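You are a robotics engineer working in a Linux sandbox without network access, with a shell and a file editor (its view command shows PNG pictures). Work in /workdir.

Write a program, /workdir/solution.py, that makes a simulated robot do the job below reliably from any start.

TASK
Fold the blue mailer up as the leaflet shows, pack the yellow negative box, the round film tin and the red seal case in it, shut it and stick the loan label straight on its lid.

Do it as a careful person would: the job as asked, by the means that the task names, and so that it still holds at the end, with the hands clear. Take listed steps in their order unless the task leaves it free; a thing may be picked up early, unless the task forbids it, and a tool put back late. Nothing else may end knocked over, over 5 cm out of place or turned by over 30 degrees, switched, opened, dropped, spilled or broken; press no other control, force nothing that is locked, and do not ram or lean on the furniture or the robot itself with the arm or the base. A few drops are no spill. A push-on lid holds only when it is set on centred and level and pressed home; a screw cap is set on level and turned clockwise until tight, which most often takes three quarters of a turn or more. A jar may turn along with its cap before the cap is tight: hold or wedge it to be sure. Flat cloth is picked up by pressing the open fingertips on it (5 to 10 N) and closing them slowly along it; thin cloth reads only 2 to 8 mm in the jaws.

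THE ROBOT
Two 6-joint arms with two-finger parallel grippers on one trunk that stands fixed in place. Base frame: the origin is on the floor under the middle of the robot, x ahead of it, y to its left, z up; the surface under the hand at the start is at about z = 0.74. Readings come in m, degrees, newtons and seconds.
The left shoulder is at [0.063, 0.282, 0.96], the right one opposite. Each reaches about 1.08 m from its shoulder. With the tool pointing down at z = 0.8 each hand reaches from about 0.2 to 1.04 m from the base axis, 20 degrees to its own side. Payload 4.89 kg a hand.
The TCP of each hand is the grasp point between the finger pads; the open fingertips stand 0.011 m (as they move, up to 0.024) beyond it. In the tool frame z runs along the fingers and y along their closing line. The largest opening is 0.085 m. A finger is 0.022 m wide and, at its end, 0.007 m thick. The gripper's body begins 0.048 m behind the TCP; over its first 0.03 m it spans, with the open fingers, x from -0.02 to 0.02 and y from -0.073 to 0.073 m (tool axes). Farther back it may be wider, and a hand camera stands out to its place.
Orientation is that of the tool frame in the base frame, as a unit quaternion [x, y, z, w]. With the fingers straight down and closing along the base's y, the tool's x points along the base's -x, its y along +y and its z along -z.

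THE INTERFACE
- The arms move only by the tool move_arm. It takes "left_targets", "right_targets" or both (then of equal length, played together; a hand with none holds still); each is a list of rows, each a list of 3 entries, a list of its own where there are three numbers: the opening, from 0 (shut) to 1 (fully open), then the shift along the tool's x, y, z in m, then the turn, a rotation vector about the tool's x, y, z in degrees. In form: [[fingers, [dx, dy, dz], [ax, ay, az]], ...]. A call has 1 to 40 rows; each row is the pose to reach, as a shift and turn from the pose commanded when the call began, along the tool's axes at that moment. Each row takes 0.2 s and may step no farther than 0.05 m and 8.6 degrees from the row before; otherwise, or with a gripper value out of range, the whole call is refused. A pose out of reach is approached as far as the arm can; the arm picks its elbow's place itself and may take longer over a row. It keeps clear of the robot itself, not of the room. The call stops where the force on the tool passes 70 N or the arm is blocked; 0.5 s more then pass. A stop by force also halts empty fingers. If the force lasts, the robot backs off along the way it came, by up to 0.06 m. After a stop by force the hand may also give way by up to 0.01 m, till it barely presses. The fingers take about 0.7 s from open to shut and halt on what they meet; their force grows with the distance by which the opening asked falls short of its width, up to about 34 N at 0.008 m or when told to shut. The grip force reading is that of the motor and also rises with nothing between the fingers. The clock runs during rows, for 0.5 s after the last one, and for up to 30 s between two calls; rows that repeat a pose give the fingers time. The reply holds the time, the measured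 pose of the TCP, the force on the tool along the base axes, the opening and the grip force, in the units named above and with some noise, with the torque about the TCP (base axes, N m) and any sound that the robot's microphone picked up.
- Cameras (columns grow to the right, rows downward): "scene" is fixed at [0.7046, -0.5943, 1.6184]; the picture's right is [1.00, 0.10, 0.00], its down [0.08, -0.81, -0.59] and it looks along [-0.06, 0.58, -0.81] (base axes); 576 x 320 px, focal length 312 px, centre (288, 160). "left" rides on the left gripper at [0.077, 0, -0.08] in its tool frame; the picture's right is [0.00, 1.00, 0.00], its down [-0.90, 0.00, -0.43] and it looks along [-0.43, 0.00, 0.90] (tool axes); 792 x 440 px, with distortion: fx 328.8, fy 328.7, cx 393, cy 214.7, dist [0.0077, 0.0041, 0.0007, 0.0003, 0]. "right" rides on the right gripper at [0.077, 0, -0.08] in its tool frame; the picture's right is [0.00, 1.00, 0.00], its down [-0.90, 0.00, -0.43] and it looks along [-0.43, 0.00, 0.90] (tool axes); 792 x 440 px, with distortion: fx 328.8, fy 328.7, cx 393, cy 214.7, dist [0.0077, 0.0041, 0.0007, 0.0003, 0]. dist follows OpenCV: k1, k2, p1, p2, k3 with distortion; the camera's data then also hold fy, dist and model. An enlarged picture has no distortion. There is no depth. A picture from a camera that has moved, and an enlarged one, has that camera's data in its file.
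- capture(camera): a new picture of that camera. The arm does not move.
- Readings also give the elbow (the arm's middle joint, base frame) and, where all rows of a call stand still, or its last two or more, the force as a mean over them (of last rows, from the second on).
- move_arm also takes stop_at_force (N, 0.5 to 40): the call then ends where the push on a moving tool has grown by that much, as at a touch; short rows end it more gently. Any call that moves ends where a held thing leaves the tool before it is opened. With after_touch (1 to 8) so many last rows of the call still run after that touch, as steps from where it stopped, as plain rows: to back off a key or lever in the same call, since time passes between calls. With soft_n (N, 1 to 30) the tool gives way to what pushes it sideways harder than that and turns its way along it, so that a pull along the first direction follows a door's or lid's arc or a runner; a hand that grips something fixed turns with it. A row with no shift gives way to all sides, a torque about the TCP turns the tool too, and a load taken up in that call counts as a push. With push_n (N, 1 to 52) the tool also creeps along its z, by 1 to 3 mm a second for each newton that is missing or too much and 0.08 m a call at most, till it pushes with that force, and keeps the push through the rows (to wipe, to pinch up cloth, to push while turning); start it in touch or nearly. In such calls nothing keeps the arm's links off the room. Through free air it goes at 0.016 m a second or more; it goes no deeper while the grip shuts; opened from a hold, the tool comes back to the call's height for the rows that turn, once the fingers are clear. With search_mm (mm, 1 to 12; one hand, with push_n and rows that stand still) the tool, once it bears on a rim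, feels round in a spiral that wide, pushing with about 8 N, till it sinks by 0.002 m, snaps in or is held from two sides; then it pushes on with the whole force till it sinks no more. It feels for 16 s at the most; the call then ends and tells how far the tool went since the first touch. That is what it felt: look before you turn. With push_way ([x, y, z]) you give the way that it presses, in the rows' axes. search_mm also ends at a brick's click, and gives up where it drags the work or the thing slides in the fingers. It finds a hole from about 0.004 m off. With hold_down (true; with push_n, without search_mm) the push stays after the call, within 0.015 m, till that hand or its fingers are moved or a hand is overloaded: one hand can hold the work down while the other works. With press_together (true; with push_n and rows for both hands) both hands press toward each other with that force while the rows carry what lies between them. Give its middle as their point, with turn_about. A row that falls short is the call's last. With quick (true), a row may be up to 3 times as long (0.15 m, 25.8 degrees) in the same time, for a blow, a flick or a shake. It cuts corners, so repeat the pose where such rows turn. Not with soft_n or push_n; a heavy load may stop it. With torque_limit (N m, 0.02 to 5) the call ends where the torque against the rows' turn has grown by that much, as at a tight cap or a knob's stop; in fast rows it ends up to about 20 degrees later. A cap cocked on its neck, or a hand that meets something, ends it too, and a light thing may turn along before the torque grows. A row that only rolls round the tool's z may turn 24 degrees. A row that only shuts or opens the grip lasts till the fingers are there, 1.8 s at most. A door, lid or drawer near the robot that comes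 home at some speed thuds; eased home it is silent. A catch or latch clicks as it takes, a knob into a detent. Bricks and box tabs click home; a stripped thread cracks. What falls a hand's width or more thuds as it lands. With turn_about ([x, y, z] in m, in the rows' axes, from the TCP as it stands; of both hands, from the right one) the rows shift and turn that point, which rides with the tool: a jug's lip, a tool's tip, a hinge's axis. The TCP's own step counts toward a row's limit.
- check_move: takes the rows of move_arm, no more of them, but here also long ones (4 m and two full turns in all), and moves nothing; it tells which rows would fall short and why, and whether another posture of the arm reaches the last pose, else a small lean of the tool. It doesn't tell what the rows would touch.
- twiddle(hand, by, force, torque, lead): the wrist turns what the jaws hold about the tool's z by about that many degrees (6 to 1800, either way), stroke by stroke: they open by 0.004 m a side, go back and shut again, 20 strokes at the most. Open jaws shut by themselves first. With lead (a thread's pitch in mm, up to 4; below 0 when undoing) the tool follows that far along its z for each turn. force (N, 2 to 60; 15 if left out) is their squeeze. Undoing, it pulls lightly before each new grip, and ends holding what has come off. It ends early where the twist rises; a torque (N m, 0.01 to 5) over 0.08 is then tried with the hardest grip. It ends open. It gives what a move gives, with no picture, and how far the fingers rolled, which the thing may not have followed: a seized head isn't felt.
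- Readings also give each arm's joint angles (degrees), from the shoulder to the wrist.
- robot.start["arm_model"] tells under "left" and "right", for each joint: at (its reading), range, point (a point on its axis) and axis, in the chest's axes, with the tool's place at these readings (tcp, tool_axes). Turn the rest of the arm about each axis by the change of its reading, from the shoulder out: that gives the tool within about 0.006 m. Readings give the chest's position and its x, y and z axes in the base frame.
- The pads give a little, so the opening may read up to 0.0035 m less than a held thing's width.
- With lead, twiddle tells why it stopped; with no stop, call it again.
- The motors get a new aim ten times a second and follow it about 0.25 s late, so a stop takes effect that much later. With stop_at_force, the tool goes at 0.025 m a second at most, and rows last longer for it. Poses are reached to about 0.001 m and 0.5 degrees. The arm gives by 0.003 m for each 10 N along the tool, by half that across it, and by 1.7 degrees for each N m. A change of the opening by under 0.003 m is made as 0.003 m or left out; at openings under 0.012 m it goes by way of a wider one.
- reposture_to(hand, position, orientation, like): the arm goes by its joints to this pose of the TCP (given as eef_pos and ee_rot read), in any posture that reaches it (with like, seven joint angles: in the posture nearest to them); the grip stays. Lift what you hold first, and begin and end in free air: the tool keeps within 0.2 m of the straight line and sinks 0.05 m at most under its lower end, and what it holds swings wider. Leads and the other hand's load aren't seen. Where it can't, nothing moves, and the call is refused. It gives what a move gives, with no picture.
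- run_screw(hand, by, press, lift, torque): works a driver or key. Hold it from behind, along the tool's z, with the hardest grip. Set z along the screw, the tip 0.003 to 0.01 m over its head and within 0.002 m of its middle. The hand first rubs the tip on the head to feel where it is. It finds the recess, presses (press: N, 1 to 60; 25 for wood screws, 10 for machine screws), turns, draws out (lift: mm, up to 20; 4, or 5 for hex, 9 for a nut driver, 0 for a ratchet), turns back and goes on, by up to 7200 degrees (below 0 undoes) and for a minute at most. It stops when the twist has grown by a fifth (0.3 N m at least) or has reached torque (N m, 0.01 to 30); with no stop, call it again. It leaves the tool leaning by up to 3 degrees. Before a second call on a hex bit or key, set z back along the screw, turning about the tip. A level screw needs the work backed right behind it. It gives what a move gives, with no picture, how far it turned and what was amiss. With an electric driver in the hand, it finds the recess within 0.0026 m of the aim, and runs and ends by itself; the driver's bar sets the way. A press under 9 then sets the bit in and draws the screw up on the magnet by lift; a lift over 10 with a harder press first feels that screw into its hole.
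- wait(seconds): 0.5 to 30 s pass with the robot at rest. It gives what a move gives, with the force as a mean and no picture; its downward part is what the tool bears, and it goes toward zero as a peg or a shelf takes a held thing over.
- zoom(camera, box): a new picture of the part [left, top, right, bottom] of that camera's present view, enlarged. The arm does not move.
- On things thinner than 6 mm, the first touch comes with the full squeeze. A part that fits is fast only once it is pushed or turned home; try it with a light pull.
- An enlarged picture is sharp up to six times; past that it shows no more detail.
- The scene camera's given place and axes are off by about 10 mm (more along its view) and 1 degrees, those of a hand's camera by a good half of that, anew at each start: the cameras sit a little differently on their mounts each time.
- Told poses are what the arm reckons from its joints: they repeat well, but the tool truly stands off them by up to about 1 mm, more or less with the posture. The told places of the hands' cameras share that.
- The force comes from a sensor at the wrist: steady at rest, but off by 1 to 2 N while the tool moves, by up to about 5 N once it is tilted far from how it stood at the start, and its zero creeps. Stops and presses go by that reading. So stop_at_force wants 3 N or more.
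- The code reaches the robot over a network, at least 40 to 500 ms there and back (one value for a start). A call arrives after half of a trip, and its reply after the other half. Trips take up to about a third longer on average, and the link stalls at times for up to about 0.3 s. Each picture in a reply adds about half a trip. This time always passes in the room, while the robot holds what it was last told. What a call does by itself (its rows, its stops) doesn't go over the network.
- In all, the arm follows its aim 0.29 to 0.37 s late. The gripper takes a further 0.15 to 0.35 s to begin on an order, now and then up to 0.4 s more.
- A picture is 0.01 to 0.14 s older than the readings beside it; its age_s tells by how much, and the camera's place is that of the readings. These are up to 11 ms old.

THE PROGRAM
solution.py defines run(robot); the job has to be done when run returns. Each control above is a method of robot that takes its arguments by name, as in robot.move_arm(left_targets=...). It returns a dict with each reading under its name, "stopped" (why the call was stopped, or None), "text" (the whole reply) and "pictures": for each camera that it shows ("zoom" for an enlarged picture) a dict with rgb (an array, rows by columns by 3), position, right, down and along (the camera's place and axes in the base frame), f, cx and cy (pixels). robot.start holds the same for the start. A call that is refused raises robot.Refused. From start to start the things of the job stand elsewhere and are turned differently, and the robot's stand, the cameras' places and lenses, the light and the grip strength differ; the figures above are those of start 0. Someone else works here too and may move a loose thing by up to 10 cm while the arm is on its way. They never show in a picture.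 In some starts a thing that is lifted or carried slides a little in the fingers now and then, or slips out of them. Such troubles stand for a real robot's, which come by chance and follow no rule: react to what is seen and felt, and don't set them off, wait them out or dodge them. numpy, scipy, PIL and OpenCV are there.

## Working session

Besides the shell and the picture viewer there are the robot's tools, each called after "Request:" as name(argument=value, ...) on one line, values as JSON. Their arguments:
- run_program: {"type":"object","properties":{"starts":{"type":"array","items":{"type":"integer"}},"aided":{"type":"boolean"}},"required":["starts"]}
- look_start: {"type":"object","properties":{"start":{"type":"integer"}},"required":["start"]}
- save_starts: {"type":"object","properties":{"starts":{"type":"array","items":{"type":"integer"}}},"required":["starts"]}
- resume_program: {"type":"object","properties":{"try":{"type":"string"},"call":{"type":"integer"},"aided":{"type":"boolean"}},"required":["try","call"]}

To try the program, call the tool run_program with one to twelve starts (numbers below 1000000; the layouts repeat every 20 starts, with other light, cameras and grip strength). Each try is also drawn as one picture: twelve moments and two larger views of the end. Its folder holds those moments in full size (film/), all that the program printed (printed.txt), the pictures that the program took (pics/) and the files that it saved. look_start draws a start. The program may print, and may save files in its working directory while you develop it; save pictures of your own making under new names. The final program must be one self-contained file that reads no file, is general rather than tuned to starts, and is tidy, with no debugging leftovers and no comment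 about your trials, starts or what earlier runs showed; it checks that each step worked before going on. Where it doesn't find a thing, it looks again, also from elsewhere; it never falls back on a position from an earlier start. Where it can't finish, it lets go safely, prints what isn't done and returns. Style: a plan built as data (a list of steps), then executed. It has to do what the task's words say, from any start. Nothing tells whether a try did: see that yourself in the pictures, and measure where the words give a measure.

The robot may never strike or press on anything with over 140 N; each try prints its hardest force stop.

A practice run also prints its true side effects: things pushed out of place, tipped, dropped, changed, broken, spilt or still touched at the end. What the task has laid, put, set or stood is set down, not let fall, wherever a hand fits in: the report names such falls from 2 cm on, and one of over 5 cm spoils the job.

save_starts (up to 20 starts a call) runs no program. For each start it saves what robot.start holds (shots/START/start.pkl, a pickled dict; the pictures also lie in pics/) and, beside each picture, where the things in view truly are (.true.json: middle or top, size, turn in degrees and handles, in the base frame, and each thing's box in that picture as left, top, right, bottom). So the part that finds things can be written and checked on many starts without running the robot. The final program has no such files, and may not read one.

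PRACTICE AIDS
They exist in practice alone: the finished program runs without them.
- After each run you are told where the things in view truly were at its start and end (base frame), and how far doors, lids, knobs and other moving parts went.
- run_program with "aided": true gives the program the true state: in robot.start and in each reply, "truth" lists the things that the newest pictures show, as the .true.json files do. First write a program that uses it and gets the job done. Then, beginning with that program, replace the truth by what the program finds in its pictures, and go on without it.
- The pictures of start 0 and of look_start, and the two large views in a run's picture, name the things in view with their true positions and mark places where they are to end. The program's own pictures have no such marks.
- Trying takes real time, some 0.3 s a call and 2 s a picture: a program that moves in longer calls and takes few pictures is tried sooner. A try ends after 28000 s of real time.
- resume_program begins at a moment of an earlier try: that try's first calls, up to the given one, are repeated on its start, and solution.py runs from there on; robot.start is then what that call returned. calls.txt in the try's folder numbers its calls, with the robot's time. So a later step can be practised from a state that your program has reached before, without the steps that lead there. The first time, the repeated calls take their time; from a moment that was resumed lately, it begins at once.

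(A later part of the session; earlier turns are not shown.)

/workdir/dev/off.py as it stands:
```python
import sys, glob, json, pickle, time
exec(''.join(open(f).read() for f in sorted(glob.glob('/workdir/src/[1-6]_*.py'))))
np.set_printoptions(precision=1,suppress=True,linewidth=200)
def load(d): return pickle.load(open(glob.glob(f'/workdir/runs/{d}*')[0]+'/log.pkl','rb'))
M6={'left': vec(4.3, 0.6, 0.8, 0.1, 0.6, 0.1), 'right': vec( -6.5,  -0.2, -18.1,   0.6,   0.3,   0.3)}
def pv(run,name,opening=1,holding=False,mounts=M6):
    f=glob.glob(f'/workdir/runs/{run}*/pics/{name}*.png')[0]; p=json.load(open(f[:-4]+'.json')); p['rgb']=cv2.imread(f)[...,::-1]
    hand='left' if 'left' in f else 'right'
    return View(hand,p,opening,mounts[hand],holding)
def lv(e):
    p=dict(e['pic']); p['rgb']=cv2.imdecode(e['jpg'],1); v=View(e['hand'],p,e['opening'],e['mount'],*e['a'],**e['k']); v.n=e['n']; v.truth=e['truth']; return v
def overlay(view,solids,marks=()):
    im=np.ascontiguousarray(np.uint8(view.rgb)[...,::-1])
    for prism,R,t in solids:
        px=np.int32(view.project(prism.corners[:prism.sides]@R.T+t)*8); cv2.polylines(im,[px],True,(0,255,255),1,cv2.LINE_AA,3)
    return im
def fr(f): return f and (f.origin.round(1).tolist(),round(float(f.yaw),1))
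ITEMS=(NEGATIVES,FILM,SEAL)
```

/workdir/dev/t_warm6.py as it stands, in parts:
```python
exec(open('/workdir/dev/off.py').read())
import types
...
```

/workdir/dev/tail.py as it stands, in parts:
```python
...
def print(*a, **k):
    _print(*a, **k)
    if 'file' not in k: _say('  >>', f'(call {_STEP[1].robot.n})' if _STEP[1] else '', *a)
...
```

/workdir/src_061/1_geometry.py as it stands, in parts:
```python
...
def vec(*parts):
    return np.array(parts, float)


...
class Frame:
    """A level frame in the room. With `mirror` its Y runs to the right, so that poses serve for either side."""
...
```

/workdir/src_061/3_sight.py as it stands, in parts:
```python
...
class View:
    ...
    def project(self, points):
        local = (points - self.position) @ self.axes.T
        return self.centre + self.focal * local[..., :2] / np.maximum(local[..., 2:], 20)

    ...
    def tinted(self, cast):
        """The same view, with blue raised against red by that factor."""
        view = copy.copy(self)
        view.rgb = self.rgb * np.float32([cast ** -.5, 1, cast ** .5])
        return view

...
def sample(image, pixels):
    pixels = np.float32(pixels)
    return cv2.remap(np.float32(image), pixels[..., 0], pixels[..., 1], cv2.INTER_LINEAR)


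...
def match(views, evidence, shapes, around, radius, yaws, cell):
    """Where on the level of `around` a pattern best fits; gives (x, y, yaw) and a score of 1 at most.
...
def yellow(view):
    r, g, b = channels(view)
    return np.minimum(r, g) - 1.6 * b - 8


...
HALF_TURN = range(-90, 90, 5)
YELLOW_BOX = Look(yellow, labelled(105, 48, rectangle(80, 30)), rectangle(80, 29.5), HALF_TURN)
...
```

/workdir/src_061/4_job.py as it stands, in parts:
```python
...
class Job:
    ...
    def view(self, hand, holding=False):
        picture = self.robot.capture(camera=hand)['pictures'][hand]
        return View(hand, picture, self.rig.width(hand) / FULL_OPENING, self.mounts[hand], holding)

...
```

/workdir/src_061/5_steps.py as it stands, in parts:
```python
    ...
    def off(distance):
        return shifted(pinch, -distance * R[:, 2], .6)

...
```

View /tmp/m1.png

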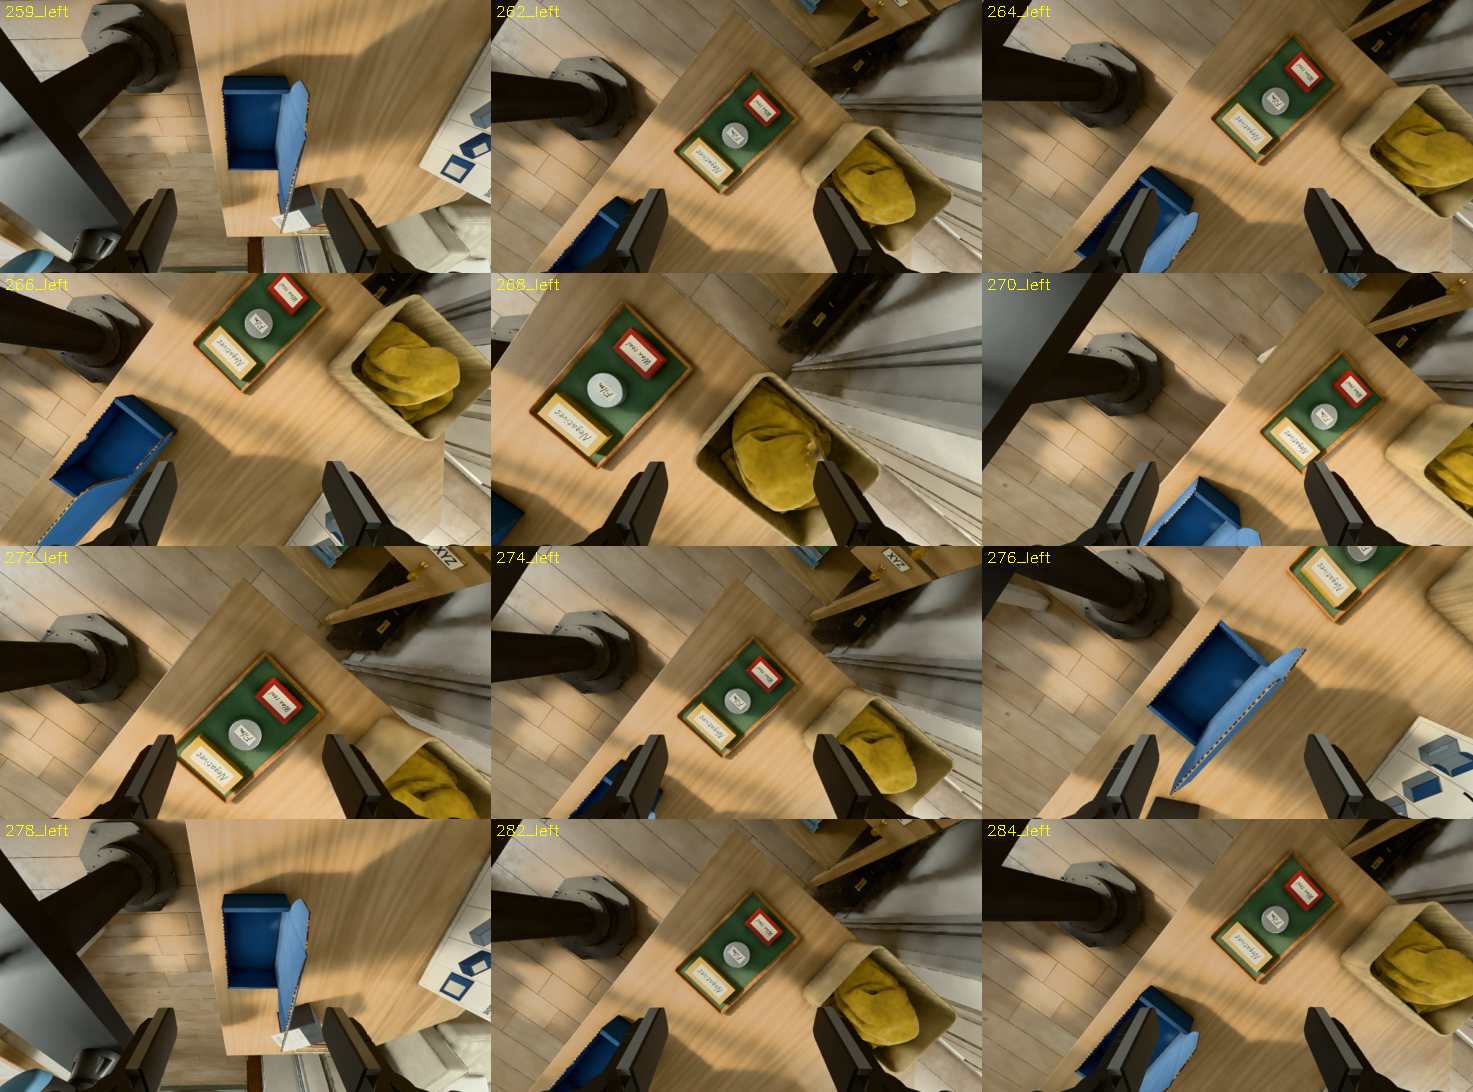

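```bash
cd /workdir && cat > /tmp/a.py <<'EOF'
exec(open('/workdir/dev/off.py').read())
Z={'left':np.zeros(6),'right':np.zeros(6)}
ims=[]
for f in sorted(glob.glob('/workdir/runs/061_start91130/pics/*_left.png')):
    n=f.split('/')[-1][:3]
    if not 261<int(n)<340: continue
    v=pv('061_start91130',n+'_left',1,True,Z)
    if v.position[2]>1240: continue
    top=vec(664,367,762)
    def evidence(view): return np.tanh(yellow(view) / (.02 * view.rgb.sum(-1) + 2))
    res=[match([v.tinted(c)],evidence,YELLOW_BOX.shapes,top,260,HALF_TURN,2) for c in (1,.86)]
    x,y=np.meshgrid(np.arange(-80,80,1.),np.arange(-55,55,1.))
    im=sample(v.rgb,v.project(Frame(664,367,-5,762)(np.dstack([x,y,0*x]))))
    print(n,int(v.position[2]),[(None if p is None else p.round().tolist(),round(float(s),2)) for p,s in res])
    im=cv2.resize(np.uint8(im)[...,::-1],None,fx=1.8,fy=1.8); cv2.putText(im,n,(3,14),0,.5,(255,0,255),1); ims.append(im)
ims=ims[:25]; ims+=[0*ims[0]]*(-len(ims)%5)
cv2.imwrite('/tmp/m1.png',np.vstack([np.hstack(ims[i:i+5]) for i in range(0,len(ims),5)]))
EOF
python3 /tmp/a.py
```

```text
262 1190 [([630.0, 523.0, 80.0], 0.44), ([630.0, 523.0, 85.0], 0.42)]
264 1189 [([630.0, 519.0, -90.0], 0.45), ([630.0, 519.0, -90.0], 0.44)]
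266 1188 [([854.0, 579.0, -90.0], 0.47), ([628.0, 439.0, -90.0], 0.43)]
268 1089 [([680.0, 147.0, 85.0], 0.54), ([678.0, 147.0, -90.0], 0.54)]
270 1188 [([624.0, 519.0, -90.0], 0.46), ([624.0, 519.0, -90.0], 0.45)]
272 1089 [([630.0, 525.0, 80.0], 0.45), ([630.0, 525.0, 80.0], 0.44)]
274 1189 [([630.0, 525.0, 80.0], 0.45), ([630.0, 525.0, 80.0], 0.44)]
276 1189 [([680.0, 359.0, 0.0], 0.44), ([694.0, 409.0, -5.0], 0.44)]
278 1147 [([646.0, 149.0, -5.0], 0.33), ([522.0, 255.0, -90.0], 0.34)]
282 1189 [([650.0, 355.0, -5.0], 0.45), ([672.0, 367.0, -5.0], 0.41)]
284 1188 [([630.0, 519.0, -90.0], 0.46), ([630.0, 519.0, -90.0], 0.45)]
286 1089 [([630.0, 525.0, 80.0], 0.45), ([630.0, 525.0, 80.0], 0.44)]
288 1189 [([854.0, 579.0, -90.0], 0.46), ([628.0, 439.0, -90.0], 0.43)]
290 1089 [([680.0, 147.0, 85.0], 0.54), ([678.0, 147.0, -90.0], 0.54)]
292 1190 [([624.0, 519.0, -90.0], 0.47), ([628.0, 519.0, 85.0], 0.46)]
294 1089 [([630.0, 525.0, 80.0], 0.45), ([630.0, 525.0, 80.0], 0.44)]
296 909 [([718.0, 125.0, 85.0], 0.47), ([718.0, 123.0, 85.0], 0.46)]
299 1148 [([644.0, 151.0, -5.0], 0.34), ([522.0, 255.0, -90.0], 0.35)]
302 1188 [([630.0, 523.0, 85.0], 0.44), ([630.0, 523.0, 85.0], 0.42)]
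305 1189 [([630.0, 519.0, -90.0], 0.46), ([630.0, 519.0, -90.0], 0.45)]
307 1089 [([630.0, 525.0, 80.0], 0.45), ([630.0, 525.0, 80.0], 0.43)]
309 1189 [([856.0, 579.0, -90.0], 0.47), ([654.0, 413.0, 0.0], 0.43)]
311 1089 [([680.0, 147.0, -90.0], 0.54), ([680.0, 147.0, -90.0], 0.54)]
313 1189 [([624.0, 519.0, -90.0], 0.47), ([628.0, 519.0, 85.0], 0.45)]
315 1090 [([630.0, 525.0, 80.0], 0.45), ([630.0, 525.0, 80.0], 0.44)]
317 909 [([758.0, 133.0, -90.0], 0.43), ([630.0, 525.0, -90.0], 0.42)]
320 1149 [([438.0, 257.0, -45.0], 0.34), ([522.0, 255.0, -90.0], 0.35)]
323 1188 [([650.0, 355.0, -5.0], 0.44), ([672.0, 365.0, -5.0], 0.42)]
325 1188 [([630.0, 519.0, -90.0], 0.45), ([630.0, 519.0, -90.0], 0.44)]
327 1188 [([856.0, 579.0, -90.0], 0.45), ([628.0, 439.0, -90.0], 0.43)]
330 1189 [([624.0, 519.0, -90.0], 0.46), ([624.0, 519.0, -90.0], 0.45)]
332 1090 [([630.0, 525.0, 80.0], 0.46), ([630.0, 525.0, 80.0], 0.44)]
334 908 [([752.0, 131.0, -90.0], 0.47), ([752.0, 129.0, -90.0], 0.46)]
337 1149 [([644.0, 151.0, -5.0], 0.34), ([522.0, 257.0, -90.0], 0.35)]
```

View /tmp/m1.png

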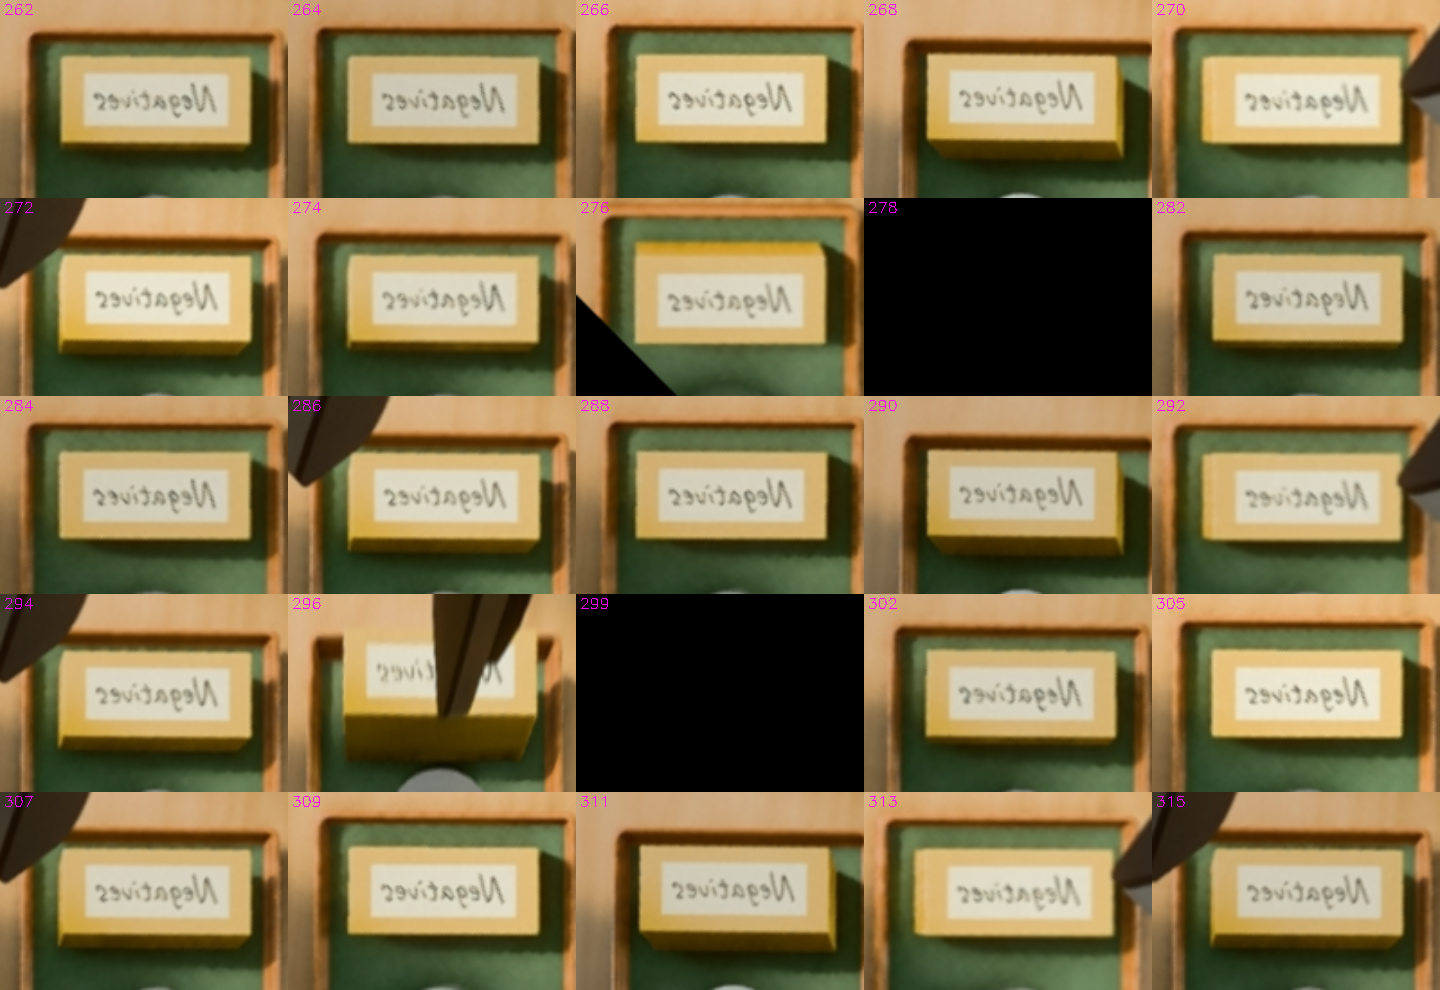

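Request:
save_starts(starts=[1000,1001,1002,1003,1004,1005,1006,1007,1008,1009,1010,1011,1012,1013,1014,1015,1016,1017,1018,1019])

```text
shots/1000: start.pkl, pics/000_scene.true.json, pics/000_right.true.json, pics/000_left.true.json
shots/1001: start.pkl, pics/000_scene.true.json, pics/000_right.true.json, pics/000_left.true.json
shots/1002: start.pkl, pics/000_scene.true.json, pics/000_right.true.json, pics/000_left.true.json
shots/1003: start.pkl, pics/000_scene.true.json, pics/000_right.true.json, pics/000_left.true.json
shots/1004: start.pkl, pics/000_scene.true.json, pics/000_right.true.json, pics/000_left.true.json
shots/1005: start.pkl, pics/000_scene.true.json, pics/000_right.true.json, pics/000_left.true.json
shots/1006: start.pkl, pics/000_scene.true.json, pics/000_right.true.json, pics/000_left.true.json
shots/1007: start.pkl, pics/000_scene.true.json, pics/000_right.true.json, pics/000_left.true.json
shots/1008: start.pkl, pics/000_scene.true.json, pics/000_right.true.json, pics/000_left.true.json
shots/1009: start.pkl, pics/000_scene.true.json, pics/000_right.true.json, pics/000_left.true.json
shots/1010: start.pkl, pics/000_scene.true.json, pics/000_right.true.json, pics/000_left.true.json
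shots/1011: start.pkl, pics/000_scene.true.json, pics/000_right.true.json, pics/000_left.true.json
shots/1012: start.pkl, pics/000_scene.true.json, pics/000_right.true.json, pics/000_left.true.json
shots/1013: start.pkl, pics/000_scene.true.json, pics/000_right.true.json, pics/000_left.true.json
shots/1014: start.pkl, pics/000_scene.true.json, pics/000_right.true.json, pics/000_left.true.json
shots/1015: start.pkl, pics/000_scene.true.json, pics/000_right.true.json, pics/000_left.true.json
shots/1016: start.pkl, pics/000_scene.true.json, pics/000_right.true.json, pics/000_left.true.json
shots/1017: start.pkl, pics/000_scene.true.json, pics/000_right.true.json, pics/000_left.true.json
shots/1018: start.pkl, pics/000_scene.true.json, pics/000_right.true.json, pics/000_left.true.json
shots/1019: start.pkl, pics/000_scene.true.json, pics/000_right.true.json, pics/000_left.true.json
```

```bash
ls /workdir/shots | wc -l
```

```text
60
```

Request:
save_starts(starts=[1020,1021,1022,1023,1024,1025,1026,1027,1028,1029,1030,1031,1032,1033,1034,1035,1036,1037,1038,1039])

```text
shots/1020: start.pkl, pics/000_scene.true.json, pics/000_right.true.json, pics/000_left.true.json
shots/1021: start.pkl, pics/000_scene.true.json, pics/000_right.true.json, pics/000_left.true.json
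shots/1022: start.pkl, pics/000_scene.true.json, pics/000_right.true.json, pics/000_left.true.json
shots/1023: start.pkl, pics/000_scene.true.json, pics/000_right.true.json, pics/000_left.true.json
shots/1024: start.pkl, pics/000_scene.true.json, pics/000_right.true.json, pics/000_left.true.json
shots/1025: start.pkl, pics/000_scene.true.json, pics/000_right.true.json, pics/000_left.true.json
shots/1026: start.pkl, pics/000_scene.true.json, pics/000_right.true.json, pics/000_left.true.json
shots/1027: start.pkl, pics/000_scene.true.json, pics/000_right.true.json, pics/000_left.true.json
shots/1028: start.pkl, pics/000_scene.true.json, pics/000_right.true.json, pics/000_left.true.json
shots/1029: start.pkl, pics/000_scene.true.json, pics/000_right.true.json, pics/000_left.true.json
shots/1030: start.pkl, pics/000_scene.true.json, pics/000_right.true.json, pics/000_left.true.json
shots/1031: start.pkl, pics/000_scene.true.json, pics/000_right.true.json, pics/000_left.true.json
shots/1032: start.pkl, pics/000_scene.true.json, pics/000_right.true.json, pics/000_left.true.json
shots/1033: start.pkl, pics/000_scene.true.json, pics/000_right.true.json, pics/000_left.true.json
shots/1034: start.pkl, pics/000_scene.true.json, pics/000_right.true.json, pics/000_left.true.json
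shots/1035: start.pkl, pics/000_scene.true.json, pics/000_right.true.json, pics/000_left.true.json
shots/1036: start.pkl, pics/000_scene.true.json, pics/000_right.true.json, pics/000_left.true.json
shots/1037: start.pkl, pics/000_scene.true.json, pics/000_right.true.json, pics/000_left.true.json
shots/1038: start.pkl, pics/000_scene.true.json, pics/000_right.true.json, pics/000_left.true.json
shots/1039: start.pkl, pics/000_scene.true.json, pics/000_right.true.json, pics/000_left.true.json
```

Request:
save_starts(starts=[1040,1041,1042,1043,1044,1045,1046,1047,1048,1049,1050,1051,1052,1053,1054,1055,1056,1057,1058,1059])

```text
shots/1040: start.pkl, pics/000_scene.true.json, pics/000_right.true.json, pics/000_left.true.json
shots/1041: start.pkl, pics/000_scene.true.json, pics/000_right.true.json, pics/000_left.true.json
shots/1042: start.pkl, pics/000_scene.true.json, pics/000_right.true.json, pics/000_left.true.json
shots/1043: start.pkl, pics/000_scene.true.json, pics/000_right.true.json, pics/000_left.true.json
shots/1044: start.pkl, pics/000_scene.true.json, pics/000_right.true.json, pics/000_left.true.json
shots/1045: start.pkl, pics/000_scene.true.json, pics/000_right.true.json, pics/000_left.true.json
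shots/1046: start.pkl, pics/000_scene.true.json, pics/000_right.true.json, pics/000_left.true.json
shots/1047: start.pkl, pics/000_scene.true.json, pics/000_right.true.json, pics/000_left.true.json
shots/1048: start.pkl, pics/000_scene.true.json, pics/000_right.true.json, pics/000_left.true.json
shots/1049: start.pkl, pics/000_scene.true.json, pics/000_right.true.json, pics/000_left.true.json
shots/1050: start.pkl, pics/000_scene.true.json, pics/000_right.true.json, pics/000_left.true.json
shots/1051: start.pkl, pics/000_scene.true.json, pics/000_right.true.json, pics/000_left.true.json
shots/1052: start.pkl, pics/000_scene.true.json, pics/000_right.true.json, pics/000_left.true.json
shots/1053: start.pkl, pics/000_scene.true.json, pics/000_right.true.json, pics/000_left.true.json
shots/1054: start.pkl, pics/000_scene.true.json, pics/000_right.true.json, pics/000_left.true.json
shots/1055: start.pkl, pics/000_scene.true.json, pics/000_right.true.json, pics/000_left.true.json
shots/1056: start.pkl, pics/000_scene.true.json, pics/000_right.true.json, pics/000_left.true.json
shots/1057: start.pkl, pics/000_scene.true.json, pics/000_right.true.json, pics/000_left.true.json
shots/1058: start.pkl, pics/000_scene.true.json, pics/000_right.true.json, pics/000_left.true.json
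shots/1059: start.pkl, pics/000_scene.true.json, pics/000_right.true.json, pics/000_left.true.json
```

Request:
save_starts(starts=[1060,1061,1062,1063,1064,1065,1066,1067,1068,1069,1070,1071,1072,1073,1074,1075,1076,1077,1078,1079])

```text
shots/1060: start.pkl, pics/000_scene.true.json, pics/000_right.true.json, pics/000_left.true.json
shots/1061: start.pkl, pics/000_scene.true.json, pics/000_right.true.json, pics/000_left.true.json
shots/1062: start.pkl, pics/000_scene.true.json, pics/000_right.true.json, pics/000_left.true.json
shots/1063: start.pkl, pics/000_scene.true.json, pics/000_right.true.json, pics/000_left.true.json
shots/1064: start.pkl, pics/000_scene.true.json, pics/000_right.true.json, pics/000_left.true.json
shots/1065: start.pkl, pics/000_scene.true.json, pics/000_right.true.json, pics/000_left.true.json
shots/1066: start.pkl, pics/000_scene.true.json, pics/000_right.true.json, pics/000_left.true.json
shots/1067: start.pkl, pics/000_scene.true.json, pics/000_right.true.json, pics/000_left.true.json
shots/1068: start.pkl, pics/000_scene.true.json, pics/000_right.true.json, pics/000_left.true.json
shots/1069: start.pkl, pics/000_scene.true.json, pics/000_right.true.json, pics/000_left.true.json
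shots/1070: start.pkl, pics/000_scene.true.json, pics/000_right.true.json, pics/000_left.true.json
shots/1071: start.pkl, pics/000_scene.true.json, pics/000_right.true.json, pics/000_left.true.json
shots/1072: start.pkl, pics/000_scene.true.json, pics/000_right.true.json, pics/000_left.true.json
shots/1073: start.pkl, pics/000_scene.true.json, pics/000_right.true.json, pics/000_left.true.json
shots/1074: start.pkl, pics/000_scene.true.json, pics/000_right.true.json, pics/000_left.true.json
shots/1075: start.pkl, pics/000_scene.true.json, pics/000_right.true.json, pics/000_left.true.json
shots/1076: start.pkl, pics/000_scene.true.json, pics/000_right.true.json, pics/000_left.true.json
shots/1077: start.pkl, pics/000_scene.true.json, pics/000_right.true.json, pics/000_left.true.json
shots/1078: start.pkl, pics/000_scene.true.json, pics/000_right.true.json, pics/000_left.true.json
shots/1079: start.pkl, pics/000_scene.true.json, pics/000_right.true.json, pics/000_left.true.json
```

Request:
save_starts(starts=[1080,1081,1082,1083,1084,1085,1086,1087,1088,1089,1090,1091,1092,1093,1094,1095,1096,1097,1098,1099])

```text
shots/1080: start.pkl, pics/000_scene.true.json, pics/000_right.true.json, pics/000_left.true.json
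shots/1081: start.pkl, pics/000_scene.true.json, pics/000_right.true.json, pics/000_left.true.json
shots/1082: start.pkl, pics/000_scene.true.json, pics/000_right.true.json, pics/000_left.true.json
shots/1083: start.pkl, pics/000_scene.true.json, pics/000_right.true.json, pics/000_left.true.json
shots/1084: start.pkl, pics/000_scene.true.json, pics/000_right.true.json, pics/000_left.true.json
shots/1085: start.pkl, pics/000_scene.true.json, pics/000_right.true.json, pics/000_left.true.json
shots/1086: start.pkl, pics/000_scene.true.json, pics/000_right.true.json, pics/000_left.true.json
shots/1087: start.pkl, pics/000_scene.true.json, pics/000_right.true.json, pics/000_left.true.json
shots/1088: start.pkl, pics/000_scene.true.json, pics/000_right.true.json, pics/000_left.true.json
shots/1089: start.pkl, pics/000_scene.true.json, pics/000_right.true.json, pics/000_left.true.json
shots/1090: start.pkl, pics/000_scene.true.json, pics/000_right.true.json, pics/000_left.true.json
shots/1091: start.pkl, pics/000_scene.true.json, pics/000_right.true.json, pics/000_left.true.json
shots/1092: start.pkl, pics/000_scene.true.json, pics/000_right.true.json, pics/000_left.true.json
shots/1093: start.pkl, pics/000_scene.true.json, pics/000_right.true.json, pics/000_left.true.json
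shots/1094: start.pkl, pics/000_scene.true.json, pics/000_right.true.json, pics/000_left.true.json
shots/1095: start.pkl, pics/000_scene.true.json, pics/000_right.true.json, pics/000_left.true.json
shots/1096: start.pkl, pics/000_scene.true.json, pics/000_right.true.json, pics/000_left.true.json
shots/1097: start.pkl, pics/000_scene.true.json, pics/000_right.true.json, pics/000_left.true.json
shots/1098: start.pkl, pics/000_scene.true.json, pics/000_right.true.json, pics/000_left.true.json
shots/1099: start.pkl, pics/000_scene.true.json, pics/000_right.true.json, pics/000_left.true.json
```

Request:
save_starts(starts=[1100,1101,1102,1103,1104,1105,1106,1107,1108,1109,1110,1111,1112,1113,1114,1115,1116,1117,1118,1119])

```text
shots/1100: start.pkl, pics/000_scene.true.json, pics/000_right.true.json, pics/000_left.true.json
shots/1101: start.pkl, pics/000_scene.true.json, pics/000_right.true.json, pics/000_left.true.json
shots/1102: start.pkl, pics/000_scene.true.json, pics/000_right.true.json, pics/000_left.true.json
shots/1103: start.pkl, pics/000_scene.true.json, pics/000_right.true.json, pics/000_left.true.json
shots/1104: start.pkl, pics/000_scene.true.json, pics/000_right.true.json, pics/000_left.true.json
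shots/1105: start.pkl, pics/000_scene.true.json, pics/000_right.true.json, pics/000_left.true.json
shots/1106: start.pkl, pics/000_scene.true.json, pics/000_right.true.json, pics/000_left.true.json
shots/1107: start.pkl, pics/000_scene.true.json, pics/000_right.true.json, pics/000_left.true.json
shots/1108: start.pkl, pics/000_scene.true.json, pics/000_right.true.json, pics/000_left.true.json
shots/1109: start.pkl, pics/000_scene.true.json, pics/000_right.true.json, pics/000_left.true.json
shots/1110: start.pkl, pics/000_scene.true.json, pics/000_right.true.json, pics/000_left.true.json
shots/1111: start.pkl, pics/000_scene.true.json, pics/000_right.true.json, pics/000_left.true.json
shots/1112: start.pkl, pics/000_scene.true.json, pics/000_right.true.json, pics/000_left.true.json
shots/1113: start.pkl, pics/000_scene.true.json, pics/000_right.true.json, pics/000_left.true.json
shots/1114: start.pkl, pics/000_scene.true.json, pics/000_right.true.json, pics/000_left.true.json
shots/1115: start.pkl, pics/000_scene.true.json, pics/000_right.true.json, pics/000_left.true.json
shots/1116: start.pkl, pics/000_scene.true.json, pics/000_right.true.json, pics/000_left.true.json
shots/1117: start.pkl, pics/000_scene.true.json, pics/000_right.true.json, pics/000_left.true.json
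shots/1118: start.pkl, pics/000_scene.true.json, pics/000_right.true.json, pics/000_left.true.json
shots/1119: start.pkl, pics/000_scene.true.json, pics/000_right.true.json, pics/000_left.true.json
```

Request:
save_starts(starts=[1120,1121,1122,1123,1124,1125,1126,1127,1128,1129,1130,1131,1132,1133,1134,1135,1136,1137,1138,1139])

```text
shots/1120: start.pkl, pics/000_scene.true.json, pics/000_right.true.json, pics/000_left.true.json
shots/1121: start.pkl, pics/000_scene.true.json, pics/000_right.true.json, pics/000_left.true.json
shots/1122: start.pkl, pics/000_scene.true.json, pics/000_right.true.json, pics/000_left.true.json
shots/1123: start.pkl, pics/000_scene.true.json, pics/000_right.true.json, pics/000_left.true.json
shots/1124: start.pkl, pics/000_scene.true.json, pics/000_right.true.json, pics/000_left.true.json
shots/1125: start.pkl, pics/000_scene.true.json, pics/000_right.true.json, pics/000_left.true.json
shots/1126: start.pkl, pics/000_scene.true.json, pics/000_right.true.json, pics/000_left.true.json
shots/1127: start.pkl, pics/000_scene.true.json, pics/000_right.true.json, pics/000_left.true.json
shots/1128: start.pkl, pics/000_scene.true.json, pics/000_right.true.json, pics/000_left.true.json
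shots/1129: start.pkl, pics/000_scene.true.json, pics/000_right.true.json, pics/000_left.true.json
shots/1130: start.pkl, pics/000_scene.true.json, pics/000_right.true.json, pics/000_left.true.json
shots/1131: start.pkl, pics/000_scene.true.json, pics/000_right.true.json, pics/000_left.true.json
shots/1132: start.pkl, pics/000_scene.true.json, pics/000_right.true.json, pics/000_left.true.json
shots/1133: start.pkl, pics/000_scene.true.json, pics/000_right.true.json, pics/000_left.true.json
shots/1134: start.pkl, pics/000_scene.true.json, pics/000_right.true.json, pics/000_left.true.json
shots/1135: start.pkl, pics/000_scene.true.json, pics/000_right.true.json, pics/000_left.true.json
shots/1136: start.pkl, pics/000_scene.true.json, pics/000_right.true.json, pics/000_left.true.json
shots/1137: start.pkl, pics/000_scene.true.json, pics/000_right.true.json, pics/000_left.true.json
shots/1138: start.pkl, pics/000_scene.true.json, pics/000_right.true.json, pics/000_left.true.json
shots/1139: start.pkl, pics/000_scene.true.json, pics/000_right.true.json, pics/000_left.true.json
```

Request:
save_starts(starts=[1140,1141,1142,1143,1144,1145,1146,1147,1148,1149,1150,1151,1152,1153,1154,1155,1156,1157,1158,1159])

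```text
shots/1140: start.pkl, pics/000_scene.true.json, pics/000_right.true.json, pics/000_left.true.json
shots/1141: start.pkl, pics/000_scene.true.json, pics/000_right.true.json, pics/000_left.true.json
shots/1142: start.pkl, pics/000_scene.true.json, pics/000_right.true.json, pics/000_left.true.json
shots/1143: start.pkl, pics/000_scene.true.json, pics/000_right.true.json, pics/000_left.true.json
shots/1144: start.pkl, pics/000_scene.true.json, pics/000_right.true.json, pics/000_left.true.json
shots/1145: start.pkl, pics/000_scene.true.json, pics/000_right.true.json, pics/000_left.true.json
shots/1146: start.pkl, pics/000_scene.true.json, pics/000_right.true.json, pics/000_left.true.json
shots/1147: start.pkl, pics/000_scene.true.json, pics/000_right.true.json, pics/000_left.true.json
shots/1148: start.pkl, pics/000_scene.true.json, pics/000_right.true.json, pics/000_left.true.json
shots/1149: start.pkl, pics/000_scene.true.json, pics/000_right.true.json, pics/000_left.true.json
shots/1150: start.pkl, pics/000_scene.true.json, pics/000_right.true.json, pics/000_left.true.json
shots/1151: start.pkl, pics/000_scene.true.json, pics/000_right.true.json, pics/000_left.true.json
shots/1152: start.pkl, pics/000_scene.true.json, pics/000_right.true.json, pics/000_left.true.json
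shots/1153: start.pkl, pics/000_scene.true.json, pics/000_right.true.json, pics/000_left.true.json
shots/1154: start.pkl, pics/000_scene.true.json, pics/000_right.true.json, pics/000_left.true.json
shots/1155: start.pkl, pics/000_scene.true.json, pics/000_right.true.json, pics/000_left.true.json
shots/1156: start.pkl, pics/000_scene.true.json, pics/000_right.true.json, pics/000_left.true.json
shots/1157: start.pkl, pics/000_scene.true.json, pics/000_right.true.json, pics/000_left.true.json
shots/1158: start.pkl, pics/000_scene.true.json, pics/000_right.true.json, pics/000_left.true.json
shots/1159: start.pkl, pics/000_scene.true.json, pics/000_right.true.json, pics/000_left.true.json
```

Request:
save_starts(starts=[1160,1161,1162,1163,1164,1165,1166,1167,1168,1169,1170,1171,1172,1173,1174,1175,1176,1177,1178,1179])

```text
shots/1160: start.pkl, pics/000_scene.true.json, pics/000_right.true.json, pics/000_left.true.json
shots/1161: start.pkl, pics/000_scene.true.json, pics/000_right.true.json, pics/000_left.true.json
shots/1162: start.pkl, pics/000_scene.true.json, pics/000_right.true.json, pics/000_left.true.json
shots/1163: start.pkl, pics/000_scene.true.json, pics/000_right.true.json, pics/000_left.true.json
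shots/1164: start.pkl, pics/000_scene.true.json, pics/000_right.true.json, pics/000_left.true.json
shots/1165: start.pkl, pics/000_scene.true.json, pics/000_right.true.json, pics/000_left.true.json
shots/1166: start.pkl, pics/000_scene.true.json, pics/000_right.true.json, pics/000_left.true.json
shots/1167: start.pkl, pics/000_scene.true.json, pics/000_right.true.json, pics/000_left.true.json
shots/1168: start.pkl, pics/000_scene.true.json, pics/000_right.true.json, pics/000_left.true.json
shots/1169: start.pkl, pics/000_scene.true.json, pics/000_right.true.json, pics/000_left.true.json
shots/1170: start.pkl, pics/000_scene.true.json, pics/000_right.true.json, pics/000_left.true.json
shots/1171: start.pkl, pics/000_scene.true.json, pics/000_right.true.json, pics/000_left.true.json
shots/1172: start.pkl, pics/000_scene.true.json, pics/000_right.true.json, pics/000_left.true.json
shots/1173: start.pkl, pics/000_scene.true.json, pics/000_right.true.json, pics/000_left.true.json
shots/1174: start.pkl, pics/000_scene.true.json, pics/000_right.true.json, pics/000_left.true.json
shots/1175: start.pkl, pics/000_scene.true.json, pics/000_right.true.json, pics/000_left.true.json
shots/1176: start.pkl, pics/000_scene.true.json, pics/000_right.true.json, pics/000_left.true.json
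shots/1177: start.pkl, pics/000_scene.true.json, pics/000_right.true.json, pics/000_left.true.json
shots/1178: start.pkl, pics/000_scene.true.json, pics/000_right.true.json, pics/000_left.true.json
shots/1179: start.pkl, pics/000_scene.true.json, pics/000_right.true.json, pics/000_left.true.json
```

Request:
save_starts(starts=[1180,1181,1182,1183,1184,1185,1186,1187,1188,1189,1190,1191,1192,1193,1194,1195,1196,1197,91130,808091])

```text
shots/1180: start.pkl, pics/000_scene.true.json, pics/000_right.true.json, pics/000_left.true.json
shots/1181: start.pkl, pics/000_scene.true.json, pics/000_right.true.json, pics/000_left.true.json
shots/1182: start.pkl, pics/000_scene.true.json, pics/000_right.true.json, pics/000_left.true.json
shots/1183: start.pkl, pics/000_scene.true.json, pics/000_right.true.json, pics/000_left.true.json
shots/1184: start.pkl, pics/000_scene.true.json, pics/000_right.true.json, pics/000_left.true.json
shots/1185: start.pkl, pics/000_scene.true.json, pics/000_right.true.json, pics/000_left.true.json
shots/1186: start.pkl, pics/000_scene.true.json, pics/000_right.true.json, pics/000_left.true.json
shots/1187: start.pkl, pics/000_scene.true.json, pics/000_right.true.json, pics/000_left.true.json
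shots/1188: start.pkl, pics/000_scene.true.json, pics/000_right.true.json, pics/000_left.true.json
shots/1189: start.pkl, pics/000_scene.true.json, pics/000_right.true.json, pics/000_left.true.json
shots/1190: start.pkl, pics/000_scene.true.json, pics/000_right.true.json, pics/000_left.true.json
shots/1191: start.pkl, pics/000_scene.true.json, pics/000_right.true.json, pics/000_left.true.json
shots/1192: start.pkl, pics/000_scene.true.json, pics/000_right.true.json, pics/000_left.true.json
shots/1193: start.pkl, pics/000_scene.true.json, pics/000_right.true.json, pics/000_left.true.json
shots/1194: start.pkl, pics/000_scene.true.json, pics/000_right.true.json, pics/000_left.true.json
shots/1195: start.pkl, pics/000_scene.true.json, pics/000_right.true.json, pics/000_left.true.json
shots/1196: start.pkl, pics/000_scene.true.json, pics/000_right.true.json, pics/000_left.true.json
shots/1197: start.pkl, pics/000_scene.true.json, pics/000_right.true.json, pics/000_left.true.json
shots/91130: start.pkl, pics/000_scene.true.json, pics/000_right.true.json, pics/000_left.true.json
shots/808091: start.pkl, pics/000_scene.true.json, pics/000_right.true.json, pics/000_left.true.json
```

```bash
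cd /workdir; python3 - <<'EOF'
import cv2,numpy as np,glob,os
ims=[]
for s in sorted(int(os.path.basename(d)) for d in glob.glob('shots/*')):
    if s<1000: continue
    im=cv2.imread(f'shots/{s}/pics/000_scene.png')[40:280,110:466]
    im=cv2.resize(im,(140,94),interpolation=cv2.INTER_AREA); cv2.putText(im,str(s),(2,11),0,.38,(0,255,255),1); ims.append(im)
ims+=[0*ims[0]]*(-len(ims)%14)
cv2.imwrite('/tmp/m1.png',np.vstack([np.hstack(ims[i:i+14]) for i in range(0,len(ims),14)]))
EOF
```

```text
(no output)
```

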